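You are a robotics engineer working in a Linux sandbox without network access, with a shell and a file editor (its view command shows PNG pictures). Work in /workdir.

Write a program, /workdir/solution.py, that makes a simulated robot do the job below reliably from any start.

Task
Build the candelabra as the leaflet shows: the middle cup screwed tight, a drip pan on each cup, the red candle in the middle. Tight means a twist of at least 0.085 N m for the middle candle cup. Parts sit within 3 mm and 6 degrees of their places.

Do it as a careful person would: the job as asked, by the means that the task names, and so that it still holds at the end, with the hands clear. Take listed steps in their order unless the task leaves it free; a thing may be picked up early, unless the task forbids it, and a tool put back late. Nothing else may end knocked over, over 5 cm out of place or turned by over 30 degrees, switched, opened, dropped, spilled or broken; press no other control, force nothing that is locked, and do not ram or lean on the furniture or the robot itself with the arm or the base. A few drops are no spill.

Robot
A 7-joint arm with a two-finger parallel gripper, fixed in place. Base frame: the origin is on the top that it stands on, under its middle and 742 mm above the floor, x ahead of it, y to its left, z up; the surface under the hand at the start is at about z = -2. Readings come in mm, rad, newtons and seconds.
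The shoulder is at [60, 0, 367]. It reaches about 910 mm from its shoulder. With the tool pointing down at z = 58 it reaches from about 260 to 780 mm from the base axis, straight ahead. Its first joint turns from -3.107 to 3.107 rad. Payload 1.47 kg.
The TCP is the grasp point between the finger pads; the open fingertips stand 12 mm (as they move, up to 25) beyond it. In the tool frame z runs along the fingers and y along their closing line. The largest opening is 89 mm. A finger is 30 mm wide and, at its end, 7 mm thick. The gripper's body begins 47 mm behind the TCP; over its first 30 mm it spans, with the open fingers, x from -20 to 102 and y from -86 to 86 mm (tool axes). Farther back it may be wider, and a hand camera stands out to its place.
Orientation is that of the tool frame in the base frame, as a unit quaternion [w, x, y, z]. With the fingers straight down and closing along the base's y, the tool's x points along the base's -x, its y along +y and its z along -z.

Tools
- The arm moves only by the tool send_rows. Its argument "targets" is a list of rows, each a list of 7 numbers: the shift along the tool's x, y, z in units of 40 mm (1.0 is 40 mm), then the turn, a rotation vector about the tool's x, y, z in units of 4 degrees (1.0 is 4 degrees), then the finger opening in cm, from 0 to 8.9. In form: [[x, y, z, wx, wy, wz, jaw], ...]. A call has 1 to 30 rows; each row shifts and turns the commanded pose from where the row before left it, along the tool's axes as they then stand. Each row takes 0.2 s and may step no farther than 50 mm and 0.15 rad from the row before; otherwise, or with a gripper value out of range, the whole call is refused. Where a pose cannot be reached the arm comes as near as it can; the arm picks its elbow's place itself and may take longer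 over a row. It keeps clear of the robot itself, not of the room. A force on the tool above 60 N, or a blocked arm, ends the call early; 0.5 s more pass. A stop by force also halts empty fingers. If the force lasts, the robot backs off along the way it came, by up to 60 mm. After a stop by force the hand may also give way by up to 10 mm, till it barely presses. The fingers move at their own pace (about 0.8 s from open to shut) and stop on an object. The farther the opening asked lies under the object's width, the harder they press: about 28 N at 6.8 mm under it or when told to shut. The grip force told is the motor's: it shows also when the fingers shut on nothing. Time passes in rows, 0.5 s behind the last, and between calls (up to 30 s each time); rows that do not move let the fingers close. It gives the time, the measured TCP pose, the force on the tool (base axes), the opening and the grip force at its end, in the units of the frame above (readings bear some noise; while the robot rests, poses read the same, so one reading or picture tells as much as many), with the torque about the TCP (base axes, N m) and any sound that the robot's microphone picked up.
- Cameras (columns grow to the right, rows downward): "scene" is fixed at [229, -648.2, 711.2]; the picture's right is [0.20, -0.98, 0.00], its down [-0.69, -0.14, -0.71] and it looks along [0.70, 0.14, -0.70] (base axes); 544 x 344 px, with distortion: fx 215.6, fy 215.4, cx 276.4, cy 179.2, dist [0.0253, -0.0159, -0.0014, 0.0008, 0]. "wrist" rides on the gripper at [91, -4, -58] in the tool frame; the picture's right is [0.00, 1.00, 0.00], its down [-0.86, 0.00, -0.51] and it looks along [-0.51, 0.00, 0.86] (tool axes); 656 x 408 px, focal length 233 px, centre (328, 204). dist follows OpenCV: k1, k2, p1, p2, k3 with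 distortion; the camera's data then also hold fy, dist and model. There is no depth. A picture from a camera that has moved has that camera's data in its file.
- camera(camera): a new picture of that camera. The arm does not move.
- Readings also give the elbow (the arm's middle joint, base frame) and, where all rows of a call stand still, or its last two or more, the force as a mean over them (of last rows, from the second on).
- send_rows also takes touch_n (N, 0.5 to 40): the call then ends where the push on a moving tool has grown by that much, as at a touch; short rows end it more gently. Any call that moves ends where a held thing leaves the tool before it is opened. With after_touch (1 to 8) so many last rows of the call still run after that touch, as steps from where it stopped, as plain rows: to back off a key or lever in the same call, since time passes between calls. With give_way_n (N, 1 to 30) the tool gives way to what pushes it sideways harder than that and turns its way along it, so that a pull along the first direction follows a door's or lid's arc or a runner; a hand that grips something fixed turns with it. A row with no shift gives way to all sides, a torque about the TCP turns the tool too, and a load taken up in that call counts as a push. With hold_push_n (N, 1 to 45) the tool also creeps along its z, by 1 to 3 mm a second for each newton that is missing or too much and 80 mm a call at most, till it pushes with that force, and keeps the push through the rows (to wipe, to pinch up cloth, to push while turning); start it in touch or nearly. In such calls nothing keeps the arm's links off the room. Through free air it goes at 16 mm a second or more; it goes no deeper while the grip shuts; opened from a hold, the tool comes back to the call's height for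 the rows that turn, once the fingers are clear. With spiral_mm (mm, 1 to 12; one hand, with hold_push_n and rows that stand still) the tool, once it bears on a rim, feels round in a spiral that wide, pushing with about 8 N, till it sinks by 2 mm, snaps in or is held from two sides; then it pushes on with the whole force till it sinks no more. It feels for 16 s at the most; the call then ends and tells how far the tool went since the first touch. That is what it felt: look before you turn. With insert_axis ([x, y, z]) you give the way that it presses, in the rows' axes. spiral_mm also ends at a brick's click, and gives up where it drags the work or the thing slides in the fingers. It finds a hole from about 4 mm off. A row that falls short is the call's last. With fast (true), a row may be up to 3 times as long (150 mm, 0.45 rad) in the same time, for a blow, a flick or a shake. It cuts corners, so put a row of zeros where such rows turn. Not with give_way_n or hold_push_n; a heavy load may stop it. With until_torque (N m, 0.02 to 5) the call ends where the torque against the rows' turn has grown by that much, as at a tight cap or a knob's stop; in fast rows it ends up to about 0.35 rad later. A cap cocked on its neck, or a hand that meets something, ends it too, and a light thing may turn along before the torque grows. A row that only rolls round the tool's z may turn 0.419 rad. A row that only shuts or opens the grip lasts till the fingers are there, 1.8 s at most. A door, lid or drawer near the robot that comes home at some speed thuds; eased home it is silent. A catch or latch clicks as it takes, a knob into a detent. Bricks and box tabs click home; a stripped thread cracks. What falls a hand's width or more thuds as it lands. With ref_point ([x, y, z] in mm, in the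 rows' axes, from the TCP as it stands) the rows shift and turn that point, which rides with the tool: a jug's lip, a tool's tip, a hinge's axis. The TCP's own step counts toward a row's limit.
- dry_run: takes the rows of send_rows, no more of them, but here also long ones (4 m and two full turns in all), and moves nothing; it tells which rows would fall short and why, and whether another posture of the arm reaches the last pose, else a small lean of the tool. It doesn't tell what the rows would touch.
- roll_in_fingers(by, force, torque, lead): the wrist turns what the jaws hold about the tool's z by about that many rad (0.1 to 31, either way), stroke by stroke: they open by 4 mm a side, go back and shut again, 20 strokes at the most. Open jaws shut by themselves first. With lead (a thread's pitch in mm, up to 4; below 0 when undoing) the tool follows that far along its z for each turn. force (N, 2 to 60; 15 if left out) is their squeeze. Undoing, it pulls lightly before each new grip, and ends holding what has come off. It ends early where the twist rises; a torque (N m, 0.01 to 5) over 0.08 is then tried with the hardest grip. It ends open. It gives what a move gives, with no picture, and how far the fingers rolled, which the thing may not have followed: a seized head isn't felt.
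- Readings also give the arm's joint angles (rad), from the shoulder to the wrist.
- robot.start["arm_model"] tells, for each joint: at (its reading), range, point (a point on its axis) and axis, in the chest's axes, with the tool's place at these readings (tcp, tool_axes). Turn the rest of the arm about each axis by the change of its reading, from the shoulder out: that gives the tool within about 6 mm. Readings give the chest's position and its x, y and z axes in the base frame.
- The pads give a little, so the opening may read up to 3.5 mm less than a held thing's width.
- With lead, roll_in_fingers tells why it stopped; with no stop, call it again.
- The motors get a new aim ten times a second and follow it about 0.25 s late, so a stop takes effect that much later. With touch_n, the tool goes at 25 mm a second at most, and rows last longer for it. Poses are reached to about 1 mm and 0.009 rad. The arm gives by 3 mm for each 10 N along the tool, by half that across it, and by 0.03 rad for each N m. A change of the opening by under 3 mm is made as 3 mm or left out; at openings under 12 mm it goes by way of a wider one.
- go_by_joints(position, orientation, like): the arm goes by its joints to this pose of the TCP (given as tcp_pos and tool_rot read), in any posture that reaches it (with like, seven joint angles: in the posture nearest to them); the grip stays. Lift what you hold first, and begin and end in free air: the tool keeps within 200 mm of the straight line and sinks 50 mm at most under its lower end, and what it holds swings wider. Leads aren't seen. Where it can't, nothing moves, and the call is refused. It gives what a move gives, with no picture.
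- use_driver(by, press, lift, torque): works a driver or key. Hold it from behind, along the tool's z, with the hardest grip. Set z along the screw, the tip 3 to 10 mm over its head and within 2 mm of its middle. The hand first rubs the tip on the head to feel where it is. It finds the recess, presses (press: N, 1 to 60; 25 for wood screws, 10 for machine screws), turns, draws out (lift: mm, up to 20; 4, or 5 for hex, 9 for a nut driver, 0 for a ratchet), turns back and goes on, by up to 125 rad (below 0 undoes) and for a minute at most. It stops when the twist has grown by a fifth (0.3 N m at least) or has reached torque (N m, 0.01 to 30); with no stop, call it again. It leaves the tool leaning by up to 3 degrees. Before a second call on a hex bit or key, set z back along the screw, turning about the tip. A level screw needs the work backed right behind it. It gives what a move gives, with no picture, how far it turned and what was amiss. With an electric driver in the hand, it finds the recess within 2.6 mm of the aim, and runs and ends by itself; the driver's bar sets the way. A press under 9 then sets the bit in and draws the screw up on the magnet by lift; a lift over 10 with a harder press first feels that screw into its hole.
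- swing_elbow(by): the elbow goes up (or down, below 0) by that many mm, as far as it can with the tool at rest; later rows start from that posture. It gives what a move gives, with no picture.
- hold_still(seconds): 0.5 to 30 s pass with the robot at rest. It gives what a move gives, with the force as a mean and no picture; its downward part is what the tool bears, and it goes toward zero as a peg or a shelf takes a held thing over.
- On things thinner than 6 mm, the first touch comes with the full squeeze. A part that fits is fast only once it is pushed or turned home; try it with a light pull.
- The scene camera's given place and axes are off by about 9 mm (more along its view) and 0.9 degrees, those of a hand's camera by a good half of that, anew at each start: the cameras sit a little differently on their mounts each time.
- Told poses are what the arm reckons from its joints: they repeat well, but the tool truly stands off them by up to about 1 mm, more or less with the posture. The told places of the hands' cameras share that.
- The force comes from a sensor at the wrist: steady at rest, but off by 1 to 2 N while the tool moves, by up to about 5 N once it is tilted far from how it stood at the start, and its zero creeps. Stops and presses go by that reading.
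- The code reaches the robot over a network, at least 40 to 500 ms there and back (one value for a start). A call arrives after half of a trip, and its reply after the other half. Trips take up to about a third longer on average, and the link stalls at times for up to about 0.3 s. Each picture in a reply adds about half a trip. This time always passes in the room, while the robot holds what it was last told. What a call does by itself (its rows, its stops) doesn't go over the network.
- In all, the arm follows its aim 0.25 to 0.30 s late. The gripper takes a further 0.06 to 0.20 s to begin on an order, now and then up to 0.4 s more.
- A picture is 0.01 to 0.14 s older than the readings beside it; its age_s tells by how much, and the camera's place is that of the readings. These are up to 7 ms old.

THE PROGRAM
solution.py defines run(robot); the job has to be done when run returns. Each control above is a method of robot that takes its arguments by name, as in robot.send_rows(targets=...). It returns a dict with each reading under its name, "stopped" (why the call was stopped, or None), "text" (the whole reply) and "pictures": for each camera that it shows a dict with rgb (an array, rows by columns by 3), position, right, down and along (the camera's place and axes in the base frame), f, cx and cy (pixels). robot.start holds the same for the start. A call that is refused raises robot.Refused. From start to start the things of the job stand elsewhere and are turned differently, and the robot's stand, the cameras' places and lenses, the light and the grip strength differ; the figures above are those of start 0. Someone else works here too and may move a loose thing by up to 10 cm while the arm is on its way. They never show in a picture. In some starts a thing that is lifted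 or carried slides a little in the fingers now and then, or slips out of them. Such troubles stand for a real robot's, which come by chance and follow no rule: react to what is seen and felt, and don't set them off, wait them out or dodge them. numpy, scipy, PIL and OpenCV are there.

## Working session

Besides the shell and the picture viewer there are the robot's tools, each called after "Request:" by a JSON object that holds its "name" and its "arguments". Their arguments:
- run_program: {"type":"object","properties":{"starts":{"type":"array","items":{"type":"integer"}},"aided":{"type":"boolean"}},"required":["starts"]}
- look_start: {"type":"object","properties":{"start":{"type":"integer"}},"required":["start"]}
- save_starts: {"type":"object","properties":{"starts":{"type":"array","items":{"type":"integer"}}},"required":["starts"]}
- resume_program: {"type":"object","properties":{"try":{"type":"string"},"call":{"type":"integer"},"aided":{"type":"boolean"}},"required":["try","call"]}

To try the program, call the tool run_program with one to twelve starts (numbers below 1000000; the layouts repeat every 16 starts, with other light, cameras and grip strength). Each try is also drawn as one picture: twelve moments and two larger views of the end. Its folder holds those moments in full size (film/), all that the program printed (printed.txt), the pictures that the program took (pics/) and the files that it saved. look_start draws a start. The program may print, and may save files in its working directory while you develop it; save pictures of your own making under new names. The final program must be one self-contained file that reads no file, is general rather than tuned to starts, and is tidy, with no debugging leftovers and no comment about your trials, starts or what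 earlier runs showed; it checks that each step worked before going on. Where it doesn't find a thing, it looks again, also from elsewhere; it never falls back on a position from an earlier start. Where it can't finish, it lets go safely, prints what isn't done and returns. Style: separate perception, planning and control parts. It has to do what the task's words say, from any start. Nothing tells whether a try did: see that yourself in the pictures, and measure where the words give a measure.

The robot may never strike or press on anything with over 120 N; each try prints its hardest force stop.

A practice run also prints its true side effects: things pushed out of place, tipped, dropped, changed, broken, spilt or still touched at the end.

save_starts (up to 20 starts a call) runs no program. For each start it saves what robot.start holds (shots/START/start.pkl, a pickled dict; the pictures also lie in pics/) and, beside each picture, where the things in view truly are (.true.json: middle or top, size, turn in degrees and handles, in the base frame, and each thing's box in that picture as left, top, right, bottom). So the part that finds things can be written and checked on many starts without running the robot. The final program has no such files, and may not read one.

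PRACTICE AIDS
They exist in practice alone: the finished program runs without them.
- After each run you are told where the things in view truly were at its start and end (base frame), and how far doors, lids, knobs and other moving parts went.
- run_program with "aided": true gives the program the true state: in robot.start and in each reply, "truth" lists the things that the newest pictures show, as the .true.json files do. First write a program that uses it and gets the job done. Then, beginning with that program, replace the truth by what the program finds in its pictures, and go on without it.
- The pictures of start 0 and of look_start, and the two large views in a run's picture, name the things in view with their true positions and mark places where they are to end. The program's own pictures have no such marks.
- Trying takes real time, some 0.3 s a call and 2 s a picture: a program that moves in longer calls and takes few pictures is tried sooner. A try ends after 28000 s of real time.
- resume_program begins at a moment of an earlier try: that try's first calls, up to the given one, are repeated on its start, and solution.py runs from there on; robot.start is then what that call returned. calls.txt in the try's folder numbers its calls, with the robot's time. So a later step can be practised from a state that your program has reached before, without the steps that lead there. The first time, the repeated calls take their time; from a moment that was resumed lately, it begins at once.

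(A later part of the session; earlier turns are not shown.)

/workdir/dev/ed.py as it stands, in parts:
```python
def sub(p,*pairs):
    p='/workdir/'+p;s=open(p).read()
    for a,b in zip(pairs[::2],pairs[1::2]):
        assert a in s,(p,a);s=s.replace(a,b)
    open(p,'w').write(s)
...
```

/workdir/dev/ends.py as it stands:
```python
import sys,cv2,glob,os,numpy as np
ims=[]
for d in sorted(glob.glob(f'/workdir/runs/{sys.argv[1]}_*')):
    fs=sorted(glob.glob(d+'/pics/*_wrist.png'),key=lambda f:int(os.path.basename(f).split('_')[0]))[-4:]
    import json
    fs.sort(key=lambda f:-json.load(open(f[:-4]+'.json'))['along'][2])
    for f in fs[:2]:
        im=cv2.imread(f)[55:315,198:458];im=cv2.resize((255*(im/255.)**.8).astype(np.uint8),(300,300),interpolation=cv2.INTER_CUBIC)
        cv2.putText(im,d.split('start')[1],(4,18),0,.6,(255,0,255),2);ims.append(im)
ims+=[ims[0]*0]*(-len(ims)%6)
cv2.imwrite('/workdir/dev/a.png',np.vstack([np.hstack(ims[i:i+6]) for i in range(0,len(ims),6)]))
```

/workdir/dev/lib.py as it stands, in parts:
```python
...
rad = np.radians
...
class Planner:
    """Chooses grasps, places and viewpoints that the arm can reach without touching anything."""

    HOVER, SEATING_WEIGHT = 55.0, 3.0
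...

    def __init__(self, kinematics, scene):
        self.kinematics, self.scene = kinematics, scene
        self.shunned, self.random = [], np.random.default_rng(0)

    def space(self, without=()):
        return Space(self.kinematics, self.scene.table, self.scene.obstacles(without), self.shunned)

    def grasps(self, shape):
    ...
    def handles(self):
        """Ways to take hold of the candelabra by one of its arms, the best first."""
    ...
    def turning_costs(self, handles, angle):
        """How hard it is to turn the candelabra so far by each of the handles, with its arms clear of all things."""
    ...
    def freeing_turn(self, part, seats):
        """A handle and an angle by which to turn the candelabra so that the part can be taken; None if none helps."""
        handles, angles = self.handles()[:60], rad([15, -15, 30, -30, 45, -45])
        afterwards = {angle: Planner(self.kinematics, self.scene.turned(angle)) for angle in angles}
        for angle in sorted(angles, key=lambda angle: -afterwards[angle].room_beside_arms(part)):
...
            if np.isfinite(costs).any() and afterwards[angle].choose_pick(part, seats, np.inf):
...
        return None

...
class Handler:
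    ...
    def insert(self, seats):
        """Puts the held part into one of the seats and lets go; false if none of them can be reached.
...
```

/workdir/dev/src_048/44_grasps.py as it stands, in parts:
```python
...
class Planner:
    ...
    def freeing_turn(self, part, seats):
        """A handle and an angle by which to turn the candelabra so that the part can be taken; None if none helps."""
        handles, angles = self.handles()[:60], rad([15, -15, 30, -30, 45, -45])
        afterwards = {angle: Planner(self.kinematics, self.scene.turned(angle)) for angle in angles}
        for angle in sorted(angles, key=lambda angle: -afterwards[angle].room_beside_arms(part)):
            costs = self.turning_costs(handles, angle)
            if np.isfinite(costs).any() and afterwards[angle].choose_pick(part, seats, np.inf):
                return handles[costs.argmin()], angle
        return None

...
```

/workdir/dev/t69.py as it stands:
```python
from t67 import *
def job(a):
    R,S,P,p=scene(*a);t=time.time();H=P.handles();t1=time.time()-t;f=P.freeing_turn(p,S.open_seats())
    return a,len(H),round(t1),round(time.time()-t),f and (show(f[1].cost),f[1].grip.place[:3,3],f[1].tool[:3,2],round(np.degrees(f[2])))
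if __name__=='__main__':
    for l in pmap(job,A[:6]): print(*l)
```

```bash
cd /workdir; python3 - <<'E'
import sys; sys.path.insert(0,'dev')
from ed import *
sub('src/44_grasps.py',
'''            costs = self.turning_costs(handles, angle)
''','''            with_play = angle + np.sign(angle) * self.ARM_PLAY
            costs = self.turning_costs(handles, with_play)
''',
'return handles[costs.argmin()], angle','return handles[costs.argmin()], with_play',
'''    HOVER, SEATING_WEIGHT = 55.0, 3.0
''','''    HOVER, SEATING_WEIGHT = 55.0, 3.0
    ARM_PLAY = rad(8)  # how far a mounted arm swings round the stem before the foot follows
''')
E
dev/build.sh dev/lib.py dev/debug.py; dev/build.sh solution.py; python3 -c "import solution"; awk 'length>120{print FILENAME": "FNR}' solution.py; cp solution.py dev/final_050.py; rm -rf dev/src_050; cp -r src dev/src_050; md5sum solution.py
grep -hE "go_b dq" runs/049*/log.txt | awk '{split($4,a,"="); if (a[2]>m) m=a[2]; t++} END{print "max lag",m,"of",t}'; grep -c REFUSED runs/049*/log.txt
sed -i 's/A\[:6\]/A[:2]/; s/f\[1\]/f[0]/g; s/f\[2\]/f[1]/' dev/t69.py; (cd dev; timeout 300 python3 t69.py)
grep -nE "truth|open\(|pickle|log\(|TODO|debug" solution.py | head
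```

```text
beda0231fc0aabba235fe6c3bfc009a0  solution.py
max lag 2.4 of 1461
runs/049_start58/log.txt:0
runs/049_start65/log.txt:0
runs/049_start96/log.txt:1
runs/049_start98/log.txt:1
('045_start96', 883, -49) 474 4 7 ('1.53', array([73.,  0., 50.]), array([-0., -0., -1.]), 53)
('045_start96', 710, -140) 474 3 7 ('1.53', array([73.,  0., 50.]), array([-0., -0., -1.]), 38)
673:        level = np.log((self.image + 8) / (self.table_colour + 8).astype(np.float32))
966:            yield np.log(sample(view.image, pixels)[..., 2] + 20), seen
1062:    pits = np.clip(volume.blobs(-np.log(volume.mean[..., 0] + 20), 2.5, 5)[..., 0], -0.1, 0.1).astype(np.float32)
1175:    light = sum(np.log(sample(view.image, view.project(sockets))[..., 0] + 10).mean(1) for view in views)
```

Request:
{"name": "run_program", "arguments": {"starts": [109,110,111,112,113,114,115,116,117,118,119,120]}}

```text
start 109: the program ran to its end; ended at 2133 s after 1164 calls; force stops 0; side effects: none; picture: runs/050_start109/film.png
truly, at the start (base frame, mm): candelabra foot middle [376.0, 361.0, 60.0], turned -178.0 degrees; wooden column middle [435.0, 487.0, 13.0], turned 125.0 degrees; brass hub middle [375.0, 530.0, 6.0], turned 133.0 degrees; candle arm middle [712.0, 281.0, 4.0], turned 166.0 degrees; candle arm middle [682.0, 213.0, 23.0], turned 31.0 degrees; candle arm middle [795.0, 354.0, 23.0], turned -126.0 degrees; candle arm middle [542.0, 296.0, 20.0], turned 72.0 degrees; flanged wooden collar middle [539.0, 411.0, 7.0], turned -167.0 degrees; drip pan middle [491.0, 505.0, -1.0], turned 66.0 degrees; green candle middle [193.0, 261.0, 51.0], turned 5.0 degrees; drip pan middle [286.0, 475.0, -1.0], turned -155.0 degrees; green candle middle [107.0,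 291.0, 51.0], turned 75.0 degrees; drip pan middle [44.0, 501.0, -1.0], turned 66.0 degrees; green candle middle [64.0, 307.0, 51.0], turned 115.0 degrees; drip pan middle [246.0, 369.0, -1.0], turned 36.0 degrees; green candle middle [236.0, 246.0, 51.0], turned -20.0 degrees
truly, at the end (base frame, mm): candelabra foot middle [372.0, 361.0, 60.0], turned 170.0 degrees; wooden column middle [372.0, 361.0, 28.0], turned 125.0 degrees; brass hub middle [372.0, 361.0, 64.0], turned -100.0 degrees; candle arm middle [313.0, 372.0, 82.0], turned 170.0 degrees; candle arm middle [363.0, 302.0, 82.0], turned -100.0 degrees; candle arm middle [432.0, 352.0, 80.0], turned -10.0 degrees; candle arm middle [382.0, 421.0, 80.0], turned 80.0 degrees; flanged wooden collar middle [372.0, 361.0, 101.0], turned -173.0 degrees; drip pan middle [281.0, 379.0, 114.0], turned 81.0 degrees; green candle middle [282.0, 379.0, 148.0], turned -119.0 degrees; drip pan middle [373.0, 361.0, 155.0], turned -169.0 degrees; green candle middle [466.0, 347.0, 144.0], turned 135.0 degrees; drip pan middle [464.0, 347.0, 111.0], turned 11.0 degrees; green candle middle [359.0, 270.0, 147.0], turned 61.0 degrees; drip pan middle [388.0, 453.0, 111.0], turned 24.0 degrees; green candle middle [389.0, 454.0, 144.0], turned -143.0 degrees
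The candelabra is built, and each part was seen to sit in its place.

start 110: the program ran to its end; ended at 2898 s after 1288 calls; force stops 0; side effects: none; picture: runs/050_start110/film.png
truly, at the start (base frame, mm): candelabra foot middle [523.0, -1.0, 73.0], turned -137.0 degrees; wooden column middle [727.0, 102.0, 22.0], turned -41.0 degrees; brass hub middle [643.0, 139.0, 15.0], turned 160.0 degrees; candle arm middle [829.0, -107.0, 33.0], turned 74.0 degrees; candle arm middle [635.0, -274.0, 33.0], turned -44.0 degrees; candle arm middle [476.0, 225.0, 33.0], turned 146.0 degrees; candle arm middle [574.0, -94.0, 10.0], turned 18.0 degrees; flanged wooden collar middle [420.0, -56.0, 15.0], turned -127.0 degrees; drip pan middle [383.0, 154.0, 7.0], turned -46.0 degrees; green candle middle [273.0, 124.0, 64.0], turned 173.0 degrees; drip pan middle [394.0, 303.0, 7.0], turned 137.0 degrees; green candle middle [234.0, 156.0, 64.0], turned 8.0 degrees; drip pan middle [259.0, 379.0, 7.0], turned 108.0 degrees; green candle middle [196.0, 187.0, 64.0], turned 25.0 degrees; drip pan middle [235.0, 50.0, 7.0], turned 65.0 degrees; green candle middle [350.0, 62.0, 64.0], turned 53.0 degrees
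truly, at the end (base frame, mm): candelabra foot middle [523.0, 1.0, 73.0], turned -156.0 degrees; wooden column middle [523.0, 1.0, 39.0], turned 171.0 degrees; brass hub middle [523.0, 1.0, 78.0], turned 114.0 degrees; candle arm middle [550.0, -58.0, 97.0], turned -66.0 degrees; candle arm middle [583.0, 28.0, 94.0], turned 24.0 degrees; candle arm middle [464.0, -25.0, 97.0], turned -156.0 degrees; candle arm middle [497.0, 61.0, 95.0], turned 114.0 degrees; flanged wooden collar middle [523.0, 1.0, 118.0], turned -155.0 degrees; drip pan middle [524.0, 1.0, 176.0], turned -63.0 degrees; green candle middle [566.0, -89.0, 168.0], turned 1.0 degrees; drip pan middle [432.0, -39.0, 132.0], turned 89.0 degrees; green candle middle [483.0, 96.0, 165.0], turned -51.0 degrees; drip pan middle [483.0, 94.0, 128.0], turned 54.0 degrees; green candle middle [617.0, 45.0, 164.0], turned -24.0 degrees; drip pan middle [566.0, -90.0, 132.0], turned 103.0 degrees; green candle middle [432.0, -38.0, 168.0], turned 49.0 degrees
Trying again: the hub was moved.
The candelabra is built, and each part was seen to sit in its place.

start 111: the program ran to its end; ended at 2348 s after 1212 calls; force stops 0; side effects: none; picture: runs/050_start111/film.png
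truly, at the start (base frame, mm): candelabra foot middle [542.0, 10.0, 61.0], turned 121.0 degrees; wooden column middle [657.0, 110.0, 13.0], turned 164.0 degrees; brass hub middle [540.0, -131.0, 6.0], turned -103.0 degrees; candle arm middle [605.0, -76.0, 23.0], turned 143.0 degrees; candle arm middle [757.0, -259.0, 23.0], turned -80.0 degrees; candle arm middle [665.0, -249.0, 23.0], turned 112.0 degrees; candle arm middle [712.0, 12.0, 23.0], turned -84.0 degrees; flanged wooden collar middle [565.0, 128.0, 6.0], turned -23.0 degrees; drip pan middle [491.0, 148.0, -1.0], turned -137.0 degrees; green candle middle [276.0, 76.0, 51.0], turned -61.0 degrees; drip pan middle [425.0, 264.0, -1.0], turned 172.0 degrees; green candle middle [310.0, 45.0, 51.0], turned 33.0 degrees; drip pan middle [313.0, 277.0, -1.0], turned 65.0 degrees; green candle middle [208.0, 138.0, 51.0], turned 146.0 degrees; drip pan middle [372.0, 125.0, -1.0], turned -169.0 degrees; green candle middle [345.0, 14.0, 51.0], turned -58.0 degrees
truly, at the end (base frame, mm): candelabra foot middle [542.0, 10.0, 61.0], turned 111.0 degrees; wooden column middle [543.0, 11.0, 28.0], turned 24.0 degrees; brass hub middle [543.0, 10.0, 64.0], turned -69.0 degrees; candle arm middle [600.0, 32.0, 80.0], turned 21.0 degrees; candle arm middle [486.0, -11.0, 82.0], turned -159.0 degrees; candle arm middle [522.0, 67.0, 83.0], turned 111.0 degrees; candle arm middle [565.0, -46.0, 80.0], turned -69.0 degrees; flanged wooden collar middle [543.0, 10.0, 102.0], turned -46.0 degrees; drip pan middle [543.0, 10.0, 156.0], turned -152.0 degrees; green candle middle [633.0, 42.0, 145.0], turned 165.0 degrees; drip pan middle [456.0, -24.0, 115.0], turned 126.0 degrees; green candle middle [456.0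, -24.0, 149.0], turned 32.0 degrees; drip pan middle [578.0, -78.0, 111.0], turned -8.0 degrees; green candle middle [578.0, -79.0, 145.0], turned 168.0 degrees; drip pan middle [632.0, 43.0, 111.0], turned 160.0 degrees; green candle middle [511.0, 98.0, 149.0], turned -172.0 degrees
The candelabra is built, and each part was seen to sit in its place.

start 112: the program ran to its end; ended at 2743 s after 1245 calls; force stops 0; side effects: none; picture: runs/050_start112/film.png
truly, at the start (base frame, mm): candelabra foot middle [608.0, -259.0, 72.0], turned 98.0 degrees; wooden column middle [750.0, -273.0, 21.0], turned -53.0 degrees; brass hub middle [492.0, -137.0, 14.0], turned 52.0 degrees; candle arm middle [414.0, -546.0, 32.0], turned -28.0 degrees; candle arm middle [424.0, -262.0, 32.0], turned 136.0 degrees; candle arm middle [612.0, -508.0, 32.0], turned -119.0 degrees; candle arm middle [317.0, -334.0, 9.0], turned -39.0 degrees; flanged wooden collar middle [532.0, -56.0, 14.0], turned 117.0 degrees; drip pan middle [646.0, -373.0, 6.0], turned -23.0 degrees; green candle middle [692.0, 51.0, 63.0], turned 101.0 degrees; drip pan middle [827.0, -171.0, 6.0], turned 19.0 degrees; green candle middle [720.0, 92.0, 63.0], turned 177.0 degrees; drip pan middle [883.0, -49.0, 6.0], turned 131.0 degrees; green candle middle [748.0, 133.0, 63.0], turned -75.0 degrees; drip pan middle [710.0, -140.0, 6.0], turned 162.0 degrees; green candle middle [636.0, -31.0, 63.0], turned -93.0 degrees
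truly, at the end (base frame, mm): candelabra foot middle [609.0, -257.0, 72.0], turned 84.0 degrees; wooden column middle [609.0, -257.0, 38.0], turned 39.0 degrees; brass hub middle [609.0, -257.0, 76.0], turned -96.0 degrees; candle arm middle [617.0, -192.0, 96.0], turned 84.0 degrees; candle arm middle [603.0, -322.0, 93.0], turned -96.0 degrees; candle arm middle [675.0, -264.0, 93.0], turned -6.0 degrees; candle arm middle [545.0, -250.0, 96.0], turned 174.0 degrees; flanged wooden collar middle [610.0, -257.0, 117.0], turned 136.0 degrees; drip pan middle [510.0, -247.0, 131.0], turned -22.0 degrees; green candle middle [510.0, -248.0, 167.0], turned 60.0 degrees; drip pan middle [712.0, -269.0, 127.0], turned 11.0 degrees; green candle middle [601.0, -360.0, 163.0], turned 118.0 degrees; drip pan middle [621.0, -157.0, 131.0], turned 8.0 degrees; green candle middle [712.0, -270.0, 163.0], turned -107.0 degrees; drip pan middle [610.0, -256.0, 175.0], turned 150.0 degrees; green candle middle [622.0, -158.0, 167.0], turned -127.0 degrees
Trying again: the collar was moved.
The candelabra is built, and each part was seen to sit in its place.

start 113: the program ran to its end; ended at 2741 s after 1382 calls; force stops 0; side effects: none; picture: runs/050_start113/film.png
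truly, at the start (base frame, mm): candelabra foot middle [508.0, -61.0, 59.0], turned 134.0 degrees; wooden column middle [368.0, 47.0, 14.0], turned 4.0 degrees; brass hub middle [595.0, 63.0, 8.0], turned 71.0 degrees; candle arm middle [680.0, -76.0, 24.0], turned -131.0 degrees; candle arm middle [497.0, -285.0, 24.0], turned -22.0 degrees; candle arm middle [711.0, -348.0, 24.0], turned -117.0 degrees; candle arm middle [580.0, -369.0, 24.0], turned -63.0 degrees; flanged wooden collar middle [831.0, -250.0, 8.0], turned 12.0 degrees; drip pan middle [527.0, 163.0, 1.0], turned -27.0 degrees; green candle middle [243.0, 114.0, 50.0], turned -51.0 degrees; drip pan middle [450.0, 217.0, 1.0], turned 161.0 degrees; green candle middle [269.0, 80.0, 50.0], turned 13.0 degrees; drip pan middle [395.0, 280.0, 1.0], turned 136.0 degrees; green candle middle [192.0, 183.0, 50.0], turned 76.0 degrees; drip pan middle [424.0, 79.0, 1.0], turned 67.0 degrees; green candle middle [294.0, 45.0, 50.0], turned -149.0 degrees
truly, at the end (base frame, mm): candelabra foot middle [511.0, -57.0, 59.0], turned 110.0 degrees; wooden column middle [511.0, -57.0, 29.0], turned -27.0 degrees; brass hub middle [511.0, -57.0, 62.0], turned 20.0 degrees; candle arm middle [531.0, -111.0, 77.0], turned -70.0 degrees; candle arm middle [492.0, -4.0, 79.0], turned 110.0 degrees; candle arm middle [565.0, -38.0, 77.0], turned 20.0 degrees; candle arm middle [458.0, -77.0, 79.0], turned -160.0 degrees; flanged wooden collar middle [511.0, -58.0, 97.0], turned 4.0 degrees; drip pan middle [482.0, 25.0, 110.0], turned -40.0 degrees; green candle middle [430.0, -89.0, 141.0], turned -92.0 degrees; drip pan middle [596.0, -28.0, 106.0], turned -167.0 degrees; green candle middle [596.0, -28.0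, 137.0], turned -138.0 degrees; drip pan middle [543.0, -141.0, 106.0], turned 72.0 degrees; green candle middle [544.0, -141.0, 137.0], turned -33.0 degrees; drip pan middle [512.0, -57.0, 148.0], turned 60.0 degrees; green candle middle [483.0, 25.0, 141.0], turned 82.0 degrees
Trying again: the drip pan on the fourth arm does not sit in its place.
The candelabra is built, and each part was seen to sit in its place.

start 114: the program ran to its end; ended at 2334 s after 1291 calls; force stops 0; side effects: none; picture: runs/050_start114/film.png
truly, at the start (base frame, mm): candelabra foot middle [325.0, -273.0, 61.0], turned 176.0 degrees; wooden column middle [506.0, -549.0, 17.0], turned 15.0 degrees; brass hub middle [520.0, -369.0, 10.0], turned -178.0 degrees; candle arm middle [209.0, -635.0, 26.0], turned 118.0 degrees; candle arm middle [319.0, -675.0, 26.0], turned -151.0 degrees; candle arm middle [486.0, -647.0, 26.0], turned 131.0 degrees; candle arm middle [242.0, -411.0, 26.0], turned 57.0 degrees; flanged wooden collar middle [458.0, -260.0, 11.0], turned 175.0 degrees; drip pan middle [523.0, -163.0, 4.0], turned -21.0 degrees; green candle middle [252.0, -96.0, 53.0], turned 178.0 degrees; drip pan middle [466.0, -46.0, 4.0], turned 121.0 degrees; green candle middle [251.0, 33.0, 53.0], turned -34.0 degrees; drip pan middle [483.0, 96.0, 4.0], turned -137.0 degrees; green candle middle [250.0, 76.0, 53.0], turned 45.0 degrees; drip pan middle [446.0, -182.0, 4.0], turned -102.0 degrees; green candle middle [252.0, -53.0, 53.0], turned -157.0 degrees
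truly, at the end (base frame, mm): candelabra foot middle [325.0, -273.0, 61.0], turned 175.0 degrees; wooden column middle [325.0, -273.0, 31.0], turned 134.0 degrees; brass hub middle [325.0, -273.0, 65.0], turned 175.0 degrees; candle arm middle [330.0, -217.0, 79.0], turned 85.0 degrees; candle arm middle [269.0, -268.0, 82.0], turned 175.0 degrees; candle arm middle [321.0, -329.0, 81.0], turned -95.0 degrees; candle arm middle [381.0, -278.0, 79.0], turned -5.0 degrees; flanged wooden collar middle [325.0, -273.0, 100.0], turned -139.0 degrees; drip pan middle [414.0, -280.0, 108.0], turned -22.0 degrees; green candle middle [334.0, -184.0, 140.0], turned 154.0 degrees; drip pan middle [239.0, -265.0, 112.0], turned 78.0 degrees; green candle middle [320.0, -359.0, 143.0], turned -170.0 degrees; drip pan middle [333.0, -186.0, 108.0], turned -170.0 degrees; green candle middle [414.0, -280.0, 139.0], turned -7.0 degrees; drip pan middle [326.0, -273.0, 150.0], turned -170.0 degrees; green candle middle [239.0, -265.0, 143.0], turned -142.0 degrees
Trying again: the collar was moved.
The candelabra is built, and each part was seen to sit in its place.

start 115: the program ran to its end; ended at 2505 s after 1159 calls; force stops 0; side effects: none; picture: runs/050_start115/film.png
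truly, at the start (base frame, mm): candelabra foot middle [509.0, 61.0, 63.0], turned 60.0 degrees; wooden column middle [505.0, 248.0, 15.0], turned -97.0 degrees; brass hub middle [713.0, 90.0, 8.0], turned 77.0 degrees; candle arm middle [725.0, -167.0, 29.0], turned 94.0 degrees; candle arm middle [602.0, -91.0, 22.0], turned 178.0 degrees; candle arm middle [828.0, 45.0, 25.0], turned -62.0 degrees; candle arm middle [584.0, -177.0, 25.0], turned 133.0 degrees; flanged wooden collar middle [393.0, 414.0, 9.0], turned -15.0 degrees; drip pan middle [360.0, 0.0, 1.0], turned -121.0 degrees; green candle middle [244.0, 143.0, 54.0], turned 58.0 degrees; drip pan middle [421.0, 265.0, 1.0], turned 137.0 degrees; green candle middle [282.0, 118.0, 54.0], turned -125.0 degrees; drip pan middle [342.0, 351.0, 1.0], turned 80.0 degrees; green candle middle [166.0, 194.0, 54.0], turned 29.0 degrees; drip pan middle [361.0, 186.0, 1.0], turned -96.0 degrees; green candle middle [321.0, 93.0, 54.0], turned 80.0 degrees
truly, at the end (base frame, mm): candelabra foot middle [508.0, 61.0, 63.0], turned 52.0 degrees; wooden column middle [509.0, 61.0, 31.0], turned 103.0 degrees; brass hub middle [508.0, 61.0, 67.0], turned -38.0 degrees; candle arm middle [461.0, 98.0, 85.0], turned 142.0 degrees; candle arm middle [471.0, 13.0, 82.0], turned -128.0 degrees; candle arm middle [557.0, 24.0, 82.0], turned -38.0 degrees; candle arm middle [546.0, 109.0, 85.0], turned 52.0 degrees; flanged wooden collar middle [508.0, 61.0, 104.0], turned -33.0 degrees; drip pan middle [509.0, 61.0, 159.0], turned -159.0 degrees; green candle middle [451.0, -16.0, 147.0], turned -18.0 degrees; drip pan middle [567.0, 134.0, 118.0], turned 109.0 degrees; green candle middle [566.0, 134.0, 151.0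], turned -133.0 degrees; drip pan middle [452.0, -16.0, 114.0], turned 17.0 degrees; green candle middle [584.0, 1.0, 147.0], turned -24.0 degrees; drip pan middle [435.0, 117.0, 118.0], turned -120.0 degrees; green candle middle [434.0, 116.0, 151.0], turned 111.0 degrees
Trying again: the collar was moved.
The candelabra is built, and each part was seen to sit in its place.

start 116: the program ran to its end; ended at 2464 s after 1228 calls; force stops 0; side effects: none; picture: runs/050_start116/film.png
truly, at the start (base frame, mm): candelabra foot middle [577.0, -192.0, 64.0], turned 118.0 degrees; wooden column middle [630.0, 32.0, 17.0], turned 107.0 degrees; brass hub middle [527.0, -367.0, 11.0], turned 35.0 degrees; candle arm middle [865.0, -281.0, 24.0], turned 80.0 degrees; candle arm middle [683.0, -105.0, 24.0], turned -75.0 degrees; candle arm middle [625.0, -421.0, 27.0], turned 1.0 degrees; candle arm middle [742.0, -464.0, 27.0], turned -110.0 degrees; flanged wooden collar middle [395.0, -133.0, 11.0], turned 2.0 degrees; drip pan middle [513.0, 37.0, 4.0], turned -127.0 degrees; green candle middle [369.0, 28.0, 55.0], turned -43.0 degrees; drip pan middle [463.0, 108.0, 4.0], turned -135.0 degrees; green candle middle [399.0, -7.0, 55.0], turned -34.0 degrees; drip pan middle [378.0, 208.0, 4.0], turned 124.0 degrees; green candle middle [311.0, 96.0, 55.0], turned 47.0 degrees; drip pan middle [496.0, -304.0, 4.0], turned 152.0 degrees; green candle middle [428.0, -41.0, 55.0], turned 96.0 degrees
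truly, at the end (base frame, mm): candelabra foot middle [578.0, -196.0, 64.0], turned 112.0 degrees; wooden column middle [578.0, -196.0, 33.0], turned -142.0 degrees; brass hub middle [578.0, -196.0, 68.0], turned -68.0 degrees; candle arm middle [634.0, -175.0, 83.0], turned 22.0 degrees; candle arm middle [601.0, -251.0, 83.0], turned -68.0 degrees; candle arm middle [523.0, -219.0, 86.0], turned -158.0 degrees; candle arm middle [556.0, -141.0, 86.0], turned 112.0 degrees; flanged wooden collar middle [578.0, -196.0, 105.0], turned 0.0 degrees; drip pan middle [665.0, -163.0, 114.0], turned -142.0 degrees; green candle middle [545.0, -111.0, 150.0], turned -132.0 degrees; drip pan middle [546.0, -111.0, 118.0], turned -174.0 degrees; green candle middle [615.0, -283.0, 146.0], turned -56.0 degrees; drip pan middle [494.0, -232.0, 118.0], turned 82.0 degrees; green candle middle [494.0, -232.0, 150.0], turned 7.0 degrees; drip pan middle [578.0, -196.0, 158.0], turned 171.0 degrees; green candle middle [666.0, -163.0, 146.0], turned 112.0 degrees
Trying again: the drip pan left the fingers.
The candelabra is built, and each part was seen to sit in its place.

start 117: the program ran to its end; ended at 2273 s after 1262 calls; force stops 0; side effects: none; picture: runs/050_start117/film.png
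truly, at the start (base frame, mm): candelabra foot middle [393.0, 397.0, 56.0], turned 99.0 degrees; wooden column middle [756.0, 245.0, 12.0], turned 81.0 degrees; brass hub middle [268.0, 536.0, 5.0], turned -83.0 degrees; candle arm middle [763.0, 463.0, 21.0], turned 121.0 degrees; candle arm middle [679.0, 202.0, 21.0], turned -17.0 degrees; candle arm middle [528.0, 497.0, 18.0], turned 38.0 degrees; candle arm middle [649.0, 309.0, 29.0], turned -107.0 degrees; flanged wooden collar middle [395.0, 260.0, 6.0], turned 175.0 degrees; drip pan middle [436.0, 489.0, -1.0], turned 108.0 degrees; green candle middle [135.0, 261.0, 48.0], turned 161.0 degrees; drip pan middle [238.0, 333.0, -1.0], turned -166.0 degrees; green candle middle [92.0, 262.0, 48.0], turned -57.0 degrees; drip pan middle [63.0, 432.0, -1.0], turned -57.0 degrees; green candle middle [49.0, 263.0, 48.0], turned -102.0 degrees; drip pan middle [480.0, 224.0, -1.0], turned 131.0 degrees; green candle middle [177.0, 260.0, 48.0], turned -4.0 degrees
truly, at the end (base frame, mm): candelabra foot middle [395.0, 400.0, 56.0], turned 51.0 degrees; wooden column middle [396.0, 400.0, 26.0], turned -67.0 degrees; brass hub middle [395.0, 400.0, 59.0], turned -129.0 degrees; candle arm middle [352.0, 434.0, 76.0], turned 141.0 degrees; candle arm middle [431.0, 443.0, 76.0], turned 51.0 degrees; candle arm middle [360.0, 355.0, 74.0], turned -129.0 degrees; candle arm middle [439.0, 364.0, 74.0], turned -39.0 degrees; flanged wooden collar middle [395.0, 400.0, 94.0], turned 114.0 degrees; drip pan middle [396.0, 400.0, 145.0], turned -57.0 degrees; green candle middle [341.0, 329.0, 134.0], turned -162.0 degrees; drip pan middle [450.0, 466.0, 107.0], turned -176.0 degrees; green candle middle [451.0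, 466.0, 138.0], turned 138.0 degrees; drip pan middle [463.0, 345.0, 103.0], turned -112.0 degrees; green candle middle [464.0, 343.0, 134.0], turned -144.0 degrees; drip pan middle [342.0, 331.0, 103.0], turned -146.0 degrees; green candle middle [327.0, 452.0, 138.0], turned 48.0 degrees
Trying again: there is no free way for the arm.
Trying again: the hand met something.
The candelabra is built, and each part was seen to sit in its place.

start 118: the program ran to its end; ended at 2430 s after 1283 calls; force stops 0; side effects: none; picture: runs/050_start118/film.png
truly, at the start (base frame, mm): candelabra foot middle [457.0, 360.0, 66.0], turned 69.0 degrees; wooden column middle [573.0, 207.0, 20.0], turned 180.0 degrees; brass hub middle [491.0, 519.0, 14.0], turned -1.0 degrees; candle arm middle [722.0, 519.0, 30.0], turned -176.0 degrees; candle arm middle [730.0, 412.0, 39.0], turned 169.0 degrees; candle arm middle [600.0, 372.0, 30.0], turned -97.0 degrees; candle arm middle [721.0, 230.0, 30.0], turned -1.0 degrees; flanged wooden collar middle [266.0, 353.0, 14.0], turned 71.0 degrees; drip pan middle [336.0, 469.0, 7.0], turned -176.0 degrees; green candle middle [192.0, 260.0, 58.0], turned 1.0 degrees; drip pan middle [247.0, 473.0, 7.0], turned -156.0 degrees; green candle middle [148.0, 260.0, 58.0], turned -159.0 degrees; drip pan middle [58.0, 445.0, 7.0], turned -152.0 degrees; green candle middle [236.0, 259.0, 58.0], turned 174.0 degrees; drip pan middle [387.0, 194.0, 7.0], turned -18.0 degrees; green candle middle [281.0, 258.0, 58.0], turned -29.0 degrees
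truly, at the end (base frame, mm): candelabra foot middle [457.0, 361.0, 66.0], turned 66.0 degrees; wooden column middle [457.0, 361.0, 35.0], turned -40.0 degrees; brass hub middle [457.0, 361.0, 70.0], turned -24.0 degrees; candle arm middle [510.0, 337.0, 85.0], turned -24.0 degrees; candle arm middle [404.0, 384.0, 87.0], turned 156.0 degrees; candle arm middle [481.0, 413.0, 87.0], turned 66.0 degrees; candle arm middle [433.0, 307.0, 85.0], turned -114.0 degrees; flanged wooden collar middle [457.0, 361.0, 106.0], turned 21.0 degrees; drip pan middle [375.0, 396.0, 119.0], turned 177.0 degrees; green candle middle [420.0, 275.0, 147.0], turned 66.0 degrees; drip pan middle [494.0, 442.0, 119.0], turned -173.0 degrees; green candle middle [541.0, 322.0, 147.0], turned 151.0 degrees; drip pan middle [540.0, 323.0, 115.0], turned 139.0 degrees; green candle middle [495.0, 442.0, 151.0], turned 169.0 degrees; drip pan middle [457.0, 361.0, 158.0], turned -10.0 degrees; green candle middle [375.0, 395.0, 151.0], turned -16.0 degrees
The candelabra is built, and each part was seen to sit in its place.

start 119: the program ran to its end; ended at 2498 s after 1198 calls; force stops 0; side effects: none; picture: runs/050_start119/film.png
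truly, at the start (base frame, mm): candelabra foot middle [389.0, 87.0, 61.0], turned -34.0 degrees; wooden column middle [568.0, -151.0, 14.0], turned 153.0 degrees; brass hub middle [545.0, -8.0, 7.0], turned -34.0 degrees; candle arm middle [349.0, -17.0, 24.0], turned 138.0 degrees; candle arm middle [367.0, -375.0, 24.0], turned -113.0 degrees; candle arm middle [187.0, -156.0, 24.0], turned -23.0 degrees; candle arm middle [291.0, -117.0, 33.0], turned -129.0 degrees; flanged wooden collar middle [589.0, -94.0, 7.0], turned -115.0 degrees; drip pan middle [684.0, 2.0, 0.0], turned 3.0 degrees; green candle middle [567.0, 246.0, 52.0], turned 150.0 degrees; drip pan middle [793.0, 183.0, 0.0], turned 13.0 degrees; green candle middle [608.0, 266.0, 52.0], turned -54.0 degrees; drip pan middle [762.0, 292.0, 0.0], turned -125.0 degrees; green candle middle [649.0, 286.0, 52.0], turned -45.0 degrees; drip pan middle [625.0, 144.0, 0.0], turned -162.0 degrees; green candle middle [485.0, 205.0, 52.0], turned -106.0 degrees
truly, at the end (base frame, mm): candelabra foot middle [389.0, 87.0, 61.0], turned -34.0 degrees; wooden column middle [389.0, 87.0, 29.0], turned -176.0 degrees; brass hub middle [389.0, 87.0, 65.0], turned -124.0 degrees; candle arm middle [339.0, 120.0, 80.0], turned 146.0 degrees; candle arm middle [439.0, 53.0, 83.0], turned -34.0 degrees; candle arm middle [422.0, 137.0, 83.0], turned 56.0 degrees; candle arm middle [355.0, 37.0, 80.0], turned -124.0 degrees; flanged wooden collar middle [389.0, 87.0, 102.0], turned -110.0 degrees; drip pan middle [465.0, 34.0, 115.0], turned 12.0 degrees; green candle middle [439.0, 165.0, 149.0], turned 150.0 degrees; drip pan middle [311.0, 139.0, 112.0], turned 160.0 degrees; green candle middle [334.0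, 9.0, 145.0], turned -69.0 degrees; drip pan middle [336.0, 10.0, 112.0], turned 119.0 degrees; green candle middle [309.0, 139.0, 145.0], turned 85.0 degrees; drip pan middle [390.0, 87.0, 156.0], turned -166.0 degrees; green candle middle [465.0, 33.0, 149.0], turned -121.0 degrees
Trying again: a part is not where it was.
The candelabra is built, and each part was seen to sit in its place.

start 120: the program ran to its end; ended at 2339 s after 1217 calls; force stops 0; side effects: none; picture: runs/050_start120/film.png
truly, at the start (base frame, mm): candelabra foot middle [539.0, -79.0, 68.0], turned 133.0 degrees; wooden column middle [576.0, -224.0, 18.0], turned 126.0 degrees; brass hub middle [450.0, -231.0, 11.0], turned 125.0 degrees; candle arm middle [806.0, -59.0, 29.0], turned 147.0 degrees; candle arm middle [789.0, -319.0, 29.0], turned 29.0 degrees; candle arm middle [669.0, -156.0, 29.0], turned -133.0 degrees; candle arm middle [569.0, -311.0, 25.0], turned -53.0 degrees; flanged wooden collar middle [573.0, 66.0, 12.0], turned -146.0 degrees; drip pan middle [452.0, 5.0, 4.0], turned -46.0 degrees; green candle middle [328.0, -32.0, 59.0], turned -80.0 degrees; drip pan middle [494.0, 66.0, 4.0], turned 96.0 degrees; green candle middle [285.0, -11.0, 59.0], turned 88.0 degrees; drip pan middle [327.0, 212.0, 4.0], turned -7.0 degrees; green candle middle [372.0, -53.0, 59.0], turned -48.0 degrees; drip pan middle [647.0, -16.0, 4.0], turned 3.0 degrees; green candle middle [415.0, -74.0, 59.0], turned -144.0 degrees
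truly, at the end (base frame, mm): candelabra foot middle [540.0, -80.0, 68.0], turned 94.0 degrees; wooden column middle [540.0, -80.0, 35.0], turned -26.0 degrees; brass hub middle [540.0, -80.0, 72.0], turned -176.0 degrees; candle arm middle [536.0, -17.0, 92.0], turned 94.0 degrees; candle arm middle [545.0, -144.0, 89.0], turned -86.0 degrees; candle arm middle [477.0, -85.0, 91.0], turned -176.0 degrees; candle arm middle [604.0, -77.0, 89.0], turned 4.0 degrees; flanged wooden collar middle [540.0, -81.0, 112.0], turned 167.0 degrees; drip pan middle [548.0, -180.0, 122.0], turned -73.0 degrees; green candle middle [443.0, -89.0, 161.0], turned -100.0 degrees; drip pan middle [541.0, -80.0, 169.0], turned 3.0 degrees; green candle middle [549.0, -180.0, 157.0], turned 64.0 degrees; drip pan middle [444.0, -87.0, 126.0], turned -56.0 degrees; green candle middle [640.0, -76.0, 157.0], turned 176.0 degrees; drip pan middle [639.0, -76.0, 122.0], turned -5.0 degrees; green candle middle [536.0, 17.0, 161.0], turned 123.0 degrees
The candelabra is built, and each part was seen to sit in its place.
```

```bash
cd /workdir && md5sum solution.py dev/final_050.py && python3 dev/ends.py 050 && python3 -c "
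from PIL import Image
print(Image.open('dev/a.png').size)"; wc -l solution.py; grep -n -i -E "open\(|truth|debug|imwrite|\.save\(|pickle" solution.py | head
```

```text
beda0231fc0aabba235fe6c3bfc009a0  solution.py
beda0231fc0aabba235fe6c3bfc009a0  dev/final_050.py
(1800, 1200)
2812 solution.py
```

View /workdir/dev/a.png

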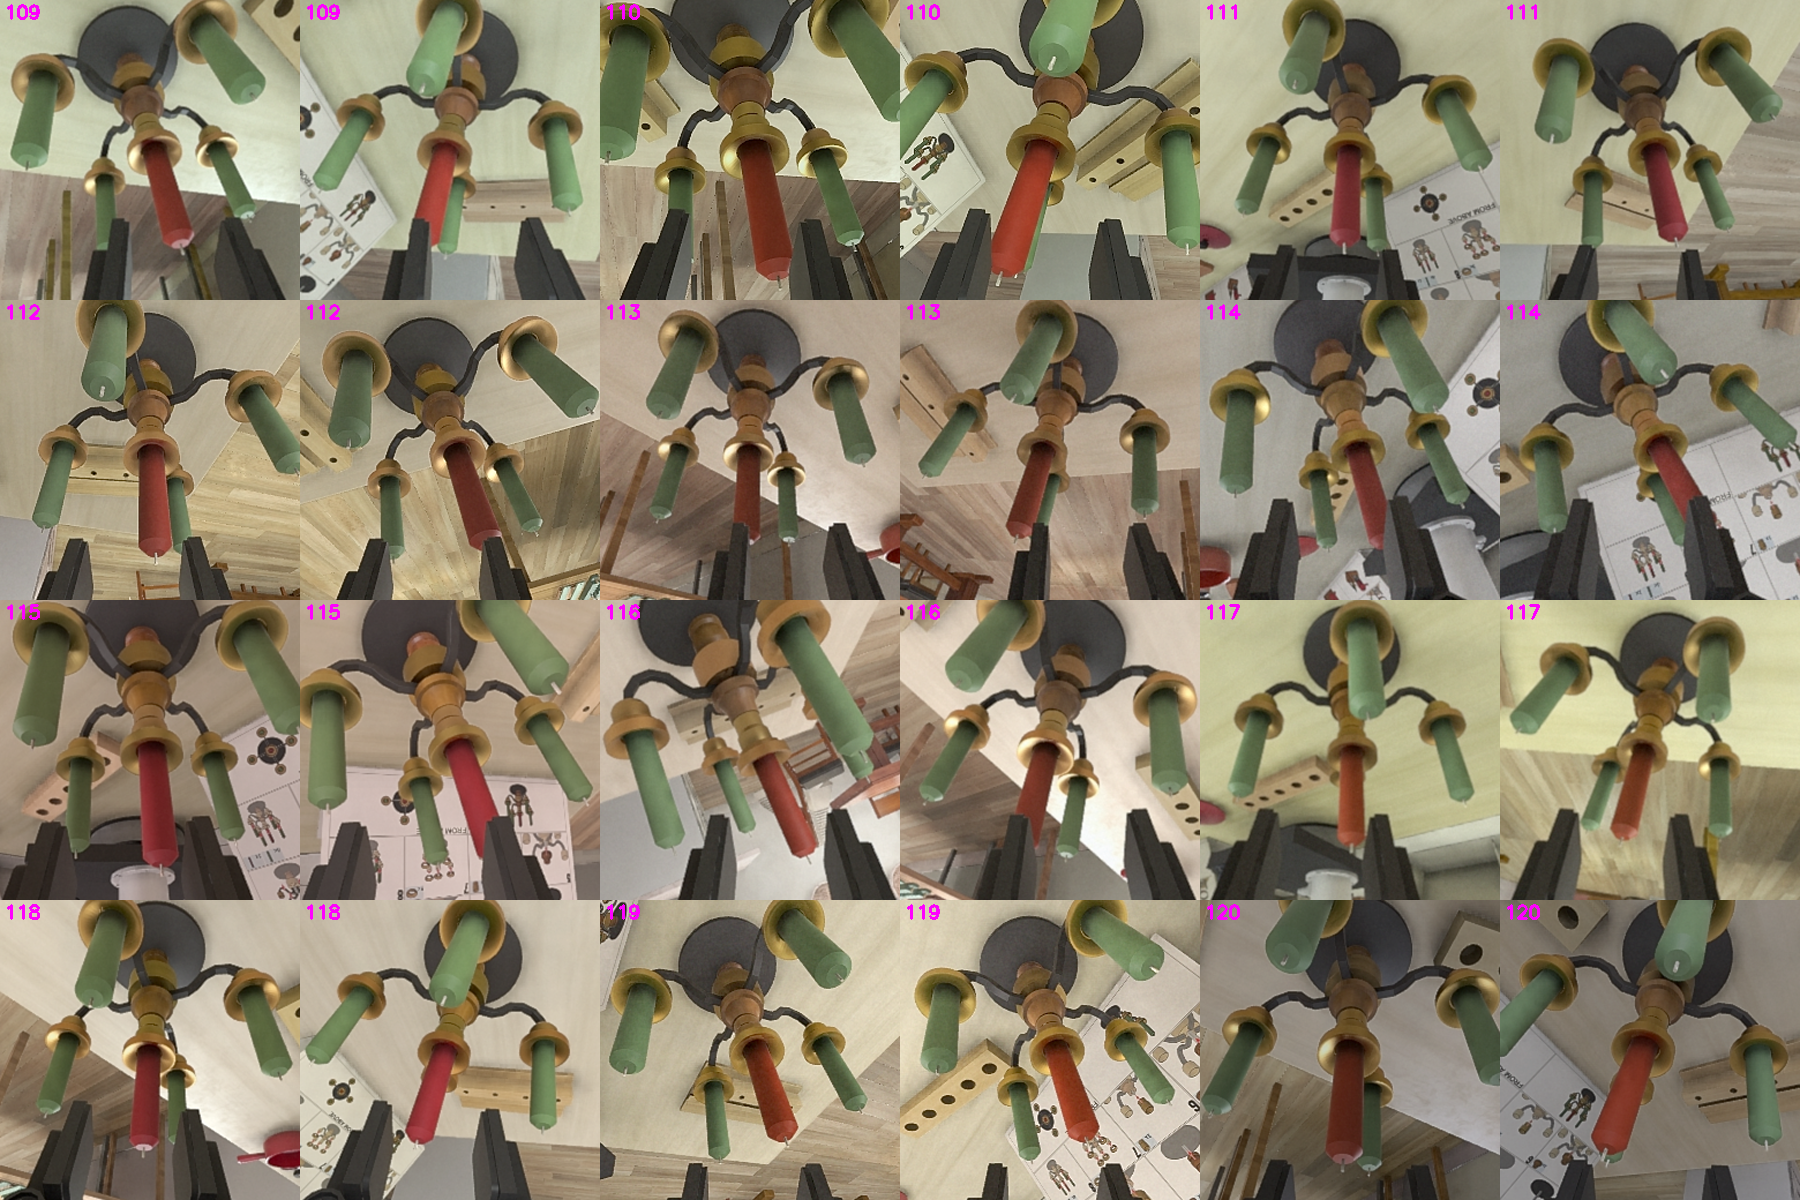

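```bash
cd /workdir && cat dev/ends.py; ls; ls -d */050* 2>/dev/null | head -20
```

```text
import sys,cv2,glob,os,numpy as np
ims=[]
for d in sorted(glob.glob(f'/workdir/runs/{sys.argv[1]}_*')):
    fs=sorted(glob.glob(d+'/pics/*_wrist.png'),key=lambda f:int(os.path.basename(f).split('_')[0]))[-4:]
    import json
    fs.sort(key=lambda f:-json.load(open(f[:-4]+'.json'))['along'][2])
    for f in fs[:2]:
        im=cv2.imread(f)[55:315,198:458];im=cv2.resize((255*(im/255.)**.8).astype(np.uint8),(300,300),interpolation=cv2.INTER_CUBIC)
        cv2.putText(im,d.split('start')[1],(4,18),0,.6,(255,0,255),2);ims.append(im)
ims+=[ims[0]*0]*(-len(ims)%6)
cv2.imwrite('/workdir/dev/a.png',np.vstack([np.hstack(ims[i:i+6]) for i in range(0,len(ims),6)]))
dev
lib.py
old
pics
runs
shots
solution.py
src
start0
runs/050_start109
runs/050_start110
runs/050_start111
runs/050_start112
runs/050_start113
runs/050_start114
runs/050_start115
runs/050_start116
runs/050_start117
runs/050_start118
runs/050_start119
runs/050_start120
```

```bash
cd /workdir && for d in runs/050_*; do echo "== $d"; cat $d/printed.txt | cut -c1-220; done; ls runs/050_start117; grep -n -i -E "tight|until_torque|TORQUE" solution.py | head -40
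```

```text
== runs/050_start109
The candelabra is built, and each part was seen to sit in its place.
== runs/050_start110
Trying again: the hub was moved.
The candelabra is built, and each part was seen to sit in its place.
== runs/050_start111
The candelabra is built, and each part was seen to sit in its place.
== runs/050_start112
Trying again: the collar was moved.
The candelabra is built, and each part was seen to sit in its place.
== runs/050_start113
Trying again: the drip pan on the fourth arm does not sit in its place.
The candelabra is built, and each part was seen to sit in its place.
== runs/050_start114
Trying again: the collar was moved.
The candelabra is built, and each part was seen to sit in its place.
== runs/050_start115
Trying again: the collar was moved.
The candelabra is built, and each part was seen to sit in its place.
== runs/050_start116
Trying again: the drip pan left the fingers.
The candelabra is built, and each part was seen to sit in its place.
== runs/050_start117
Trying again: there is no free way for the arm.
Trying again: the hand met something.
The candelabra is built, and each part was seen to sit in its place.
== runs/050_start118
The candelabra is built, and each part was seen to sit in its place.
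== runs/050_start119
Trying again: a part is not where it was.
The candelabra is built, and each part was seen to sit in its place.
== runs/050_start120
The candelabra is built, and each part was seen to sit in its place.
calls.txt
film
film.png
pics
printed.txt
solution.py
5:Control feels each part into its seat, screws the middle cup tight and checks each step before it goes on.
7:Lengths are in mm, forces in N and torques in N m; poses are 4 x 4 matrices, in the base frame unless said otherwise.
495:THREAD_PITCH, TIGHT = 1.0, 0.085
2164:        self.force, self.twist = np.array(reading["ft_force"]), reading["torque"][2]
2234:    def roll(self, lead, torque):
2242:        reading = self.robot.roll_in_fingers(by=15 if lead > 0 else -15, force=20, torque=torque, lead=float(lead))
2628:    def tighten(self, width):
2640:            if tight := twists[step] >= 2.5 * TIGHT or (twists >= 1.15 * TIGHT).sum() >= 18:
2643:        return tight
2654:        """Runs the held cup down its thread and tightens it. If it does not come home, it is taken off again."""
2659:            advance, stop = arm.roll(lead, 1.25 * TIGHT)
2662:            if (stop or to_go < 0) and self.tighten(hold.width):
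2667:            if "come off" in arm.roll(-lead, 5 * TIGHT)[1]:
```

```bash
cd /workdir && grep -n -E "met something|no free way" solution.py; head -5 runs/050_start117/calls.txt | cut -c1-300; wc -l runs/050_start117/calls.txt
```

```text
2272:            raise Setback("there is no free way for the arm")
2280:                raise Setback("the hand met something", above[:3, 3])
2496:                    raise Setback("the hand met something", part.middle)
2548:            raise Setback(f"the {name} met something above its place", pose[:3, 3])
1 1.0 s send_rows
2 2.4 s send_rows
3 4.7 s go_by_joints
4 7.0 s go_by_joints
5 8.0 s hold_still
1259 runs/050_start117/calls.txt
```

```bash
cd /workdir && sed -n 2262,2285p solution.py; echo ...; sed -n 2480,2500p solution.py; echo ...; sed -n 2626,2672p solution.py; grep -v -E "s (send_rows|go_by_joints|hold_still|camera|dry_run|roll_in_fingers)$" runs/050_start117/calls.txt | cut -c1-200 | head -60
```

```text
        legs = int(np.ceil(abs(joints - self.joints)[:4].max() / 1.1 + 1e-9))
        return all(self.swing_leg(posture) for posture in np.linspace(self.joints, joints, legs + 1)[1:])

    def travel(self, postures):
        """Goes to the first of these postures to which there is a way: briskly above all things, then gently down."""
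        space, floor = self.planner.space(), self.planner.scene.skyline
        for goal in postures[:6]:
            if route := space.route(self.joints, goal, self.balls, floor):
                break
        else:
            raise Setback("there is no free way for the arm")
        if not all(self.swing_to(posture) for posture in route if posture is not self.joints):
            raise Setback("the arm was stopped on its way", self.told[:3, 3])
        if route[1] is not goal:
            above, descent = self.aim, self.kinematics.forward(self.kinematics.between(route[1], goal)[1:])
            if not self.follow(descent, touch_n=self.GUARD):
                self.planner.shunned.append(self.kinematics.forward(goal[None])[0])
                self.move(above)
                raise Setback("the hand met something", above[:3, 3])

    def climb(self, level):
        """Takes the whole hand up above this level."""
        posture = self.planner.space().climb(self.joints, self.balls, level)
        if posture is None or not self.swing_to(posture):
...

    def __init__(self, observer):
        self.observer, self.arm = observer, observer.arm
        self.planner, self.scene = observer.planner, observer.scene
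        self.made_handy = None

    def take_hold(self, part, pick):
        """Brings the fingers to the part and closes them on it."""
        arm, tool, width = self.arm, pick.tool, pick.width
        arm.set_jaw(width + pick.manner.room)
        arm.travel_to(tool, pick.approach)
        try:
            for share in (0.5, 0):
                if not self.scene.still_there(part, [self.observer.view()]):
                    raise Setback(f"the {part.shape.name} was moved", part.middle)
                if not arm.move(shift(share * pick.approach) @ tool, 4, touch_n=arm.GUARD):
                    raise Setback("the hand met something", part.middle)
            arm.set_jaw(width - self.SQUEEZE)
            if not -4 < arm.opening - width < 3:
                arm.set_jaw(width + pick.manner.room)
                raise Setback(f"the fingers missed the {part.shape.name}", part.middle)
...
        raise Setback(f"the {seat.name} does not go in")

    def tighten(self, width):
        """Turns the cup on degree by degree, measuring the twist at rest.

        True once that is far above what is asked, or has long stayed above it, as when the foot turns along.
        """
        arm, twists = self.arm, np.zeros(36)
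        arm.rest()
        slack = arm.twist
        arm.set_jaw(width - self.SQUEEZE)
        for step in range(len(twists)):
            arm.twist_by(rad(1))
            twists[step] = arm.twist - slack
            if tight := twists[step] >= 2.5 * TIGHT or (twists >= 1.15 * TIGHT).sum() >= 18:
                break
        arm.set_jaw(width + FINGER_ROOM)
        return tight

    def screwed_home(self, seat, to_go):
        """Whether the cup is down on the collar, by a look and by the way that the turns made leave to go."""
        scene, views = self.scene, [self.observer.view()]
        scene.follow_work(views)
        cup = scene.part_over(seat, views, 0.5)
        scene.work_lost = True
        return (scene.misfit(seat, cup) if cup else 1.5) < (2 if to_go < 2.5 else 1)

    def screw(self, seat):
        """Runs the held cup down its thread and tightens it. If it does not come home, it is taken off again."""
        arm, scene = self.arm, self.scene
        hold, lead, to_go = arm.hold, scene.foot.scale * THREAD_PITCH, self.height_over(scene.seat_pose(seat))
        scene.work_lost = True
        for _ in range(6):
            advance, stop = arm.roll(lead, 1.25 * TIGHT)
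            arm.set_jaw(hold.width + FINGER_ROOM)
            to_go -= advance
            if (stop or to_go < 0) and self.tighten(hold.width):
                if self.screwed_home(seat, to_go):
                    return
                break
        for _ in range(5):
            if "come off" in arm.roll(-lead, 5 * TIGHT)[1]:
                arm.set_jaw(hold.width - self.SQUEEZE)
                arm.hold = hold
                raise Setback("the middle cup did not screw home")
            arm.set_jaw(hold.width + FINGER_ROOM)
        raise Impasse("the middle cup can neither be screwed home nor taken off again")
```

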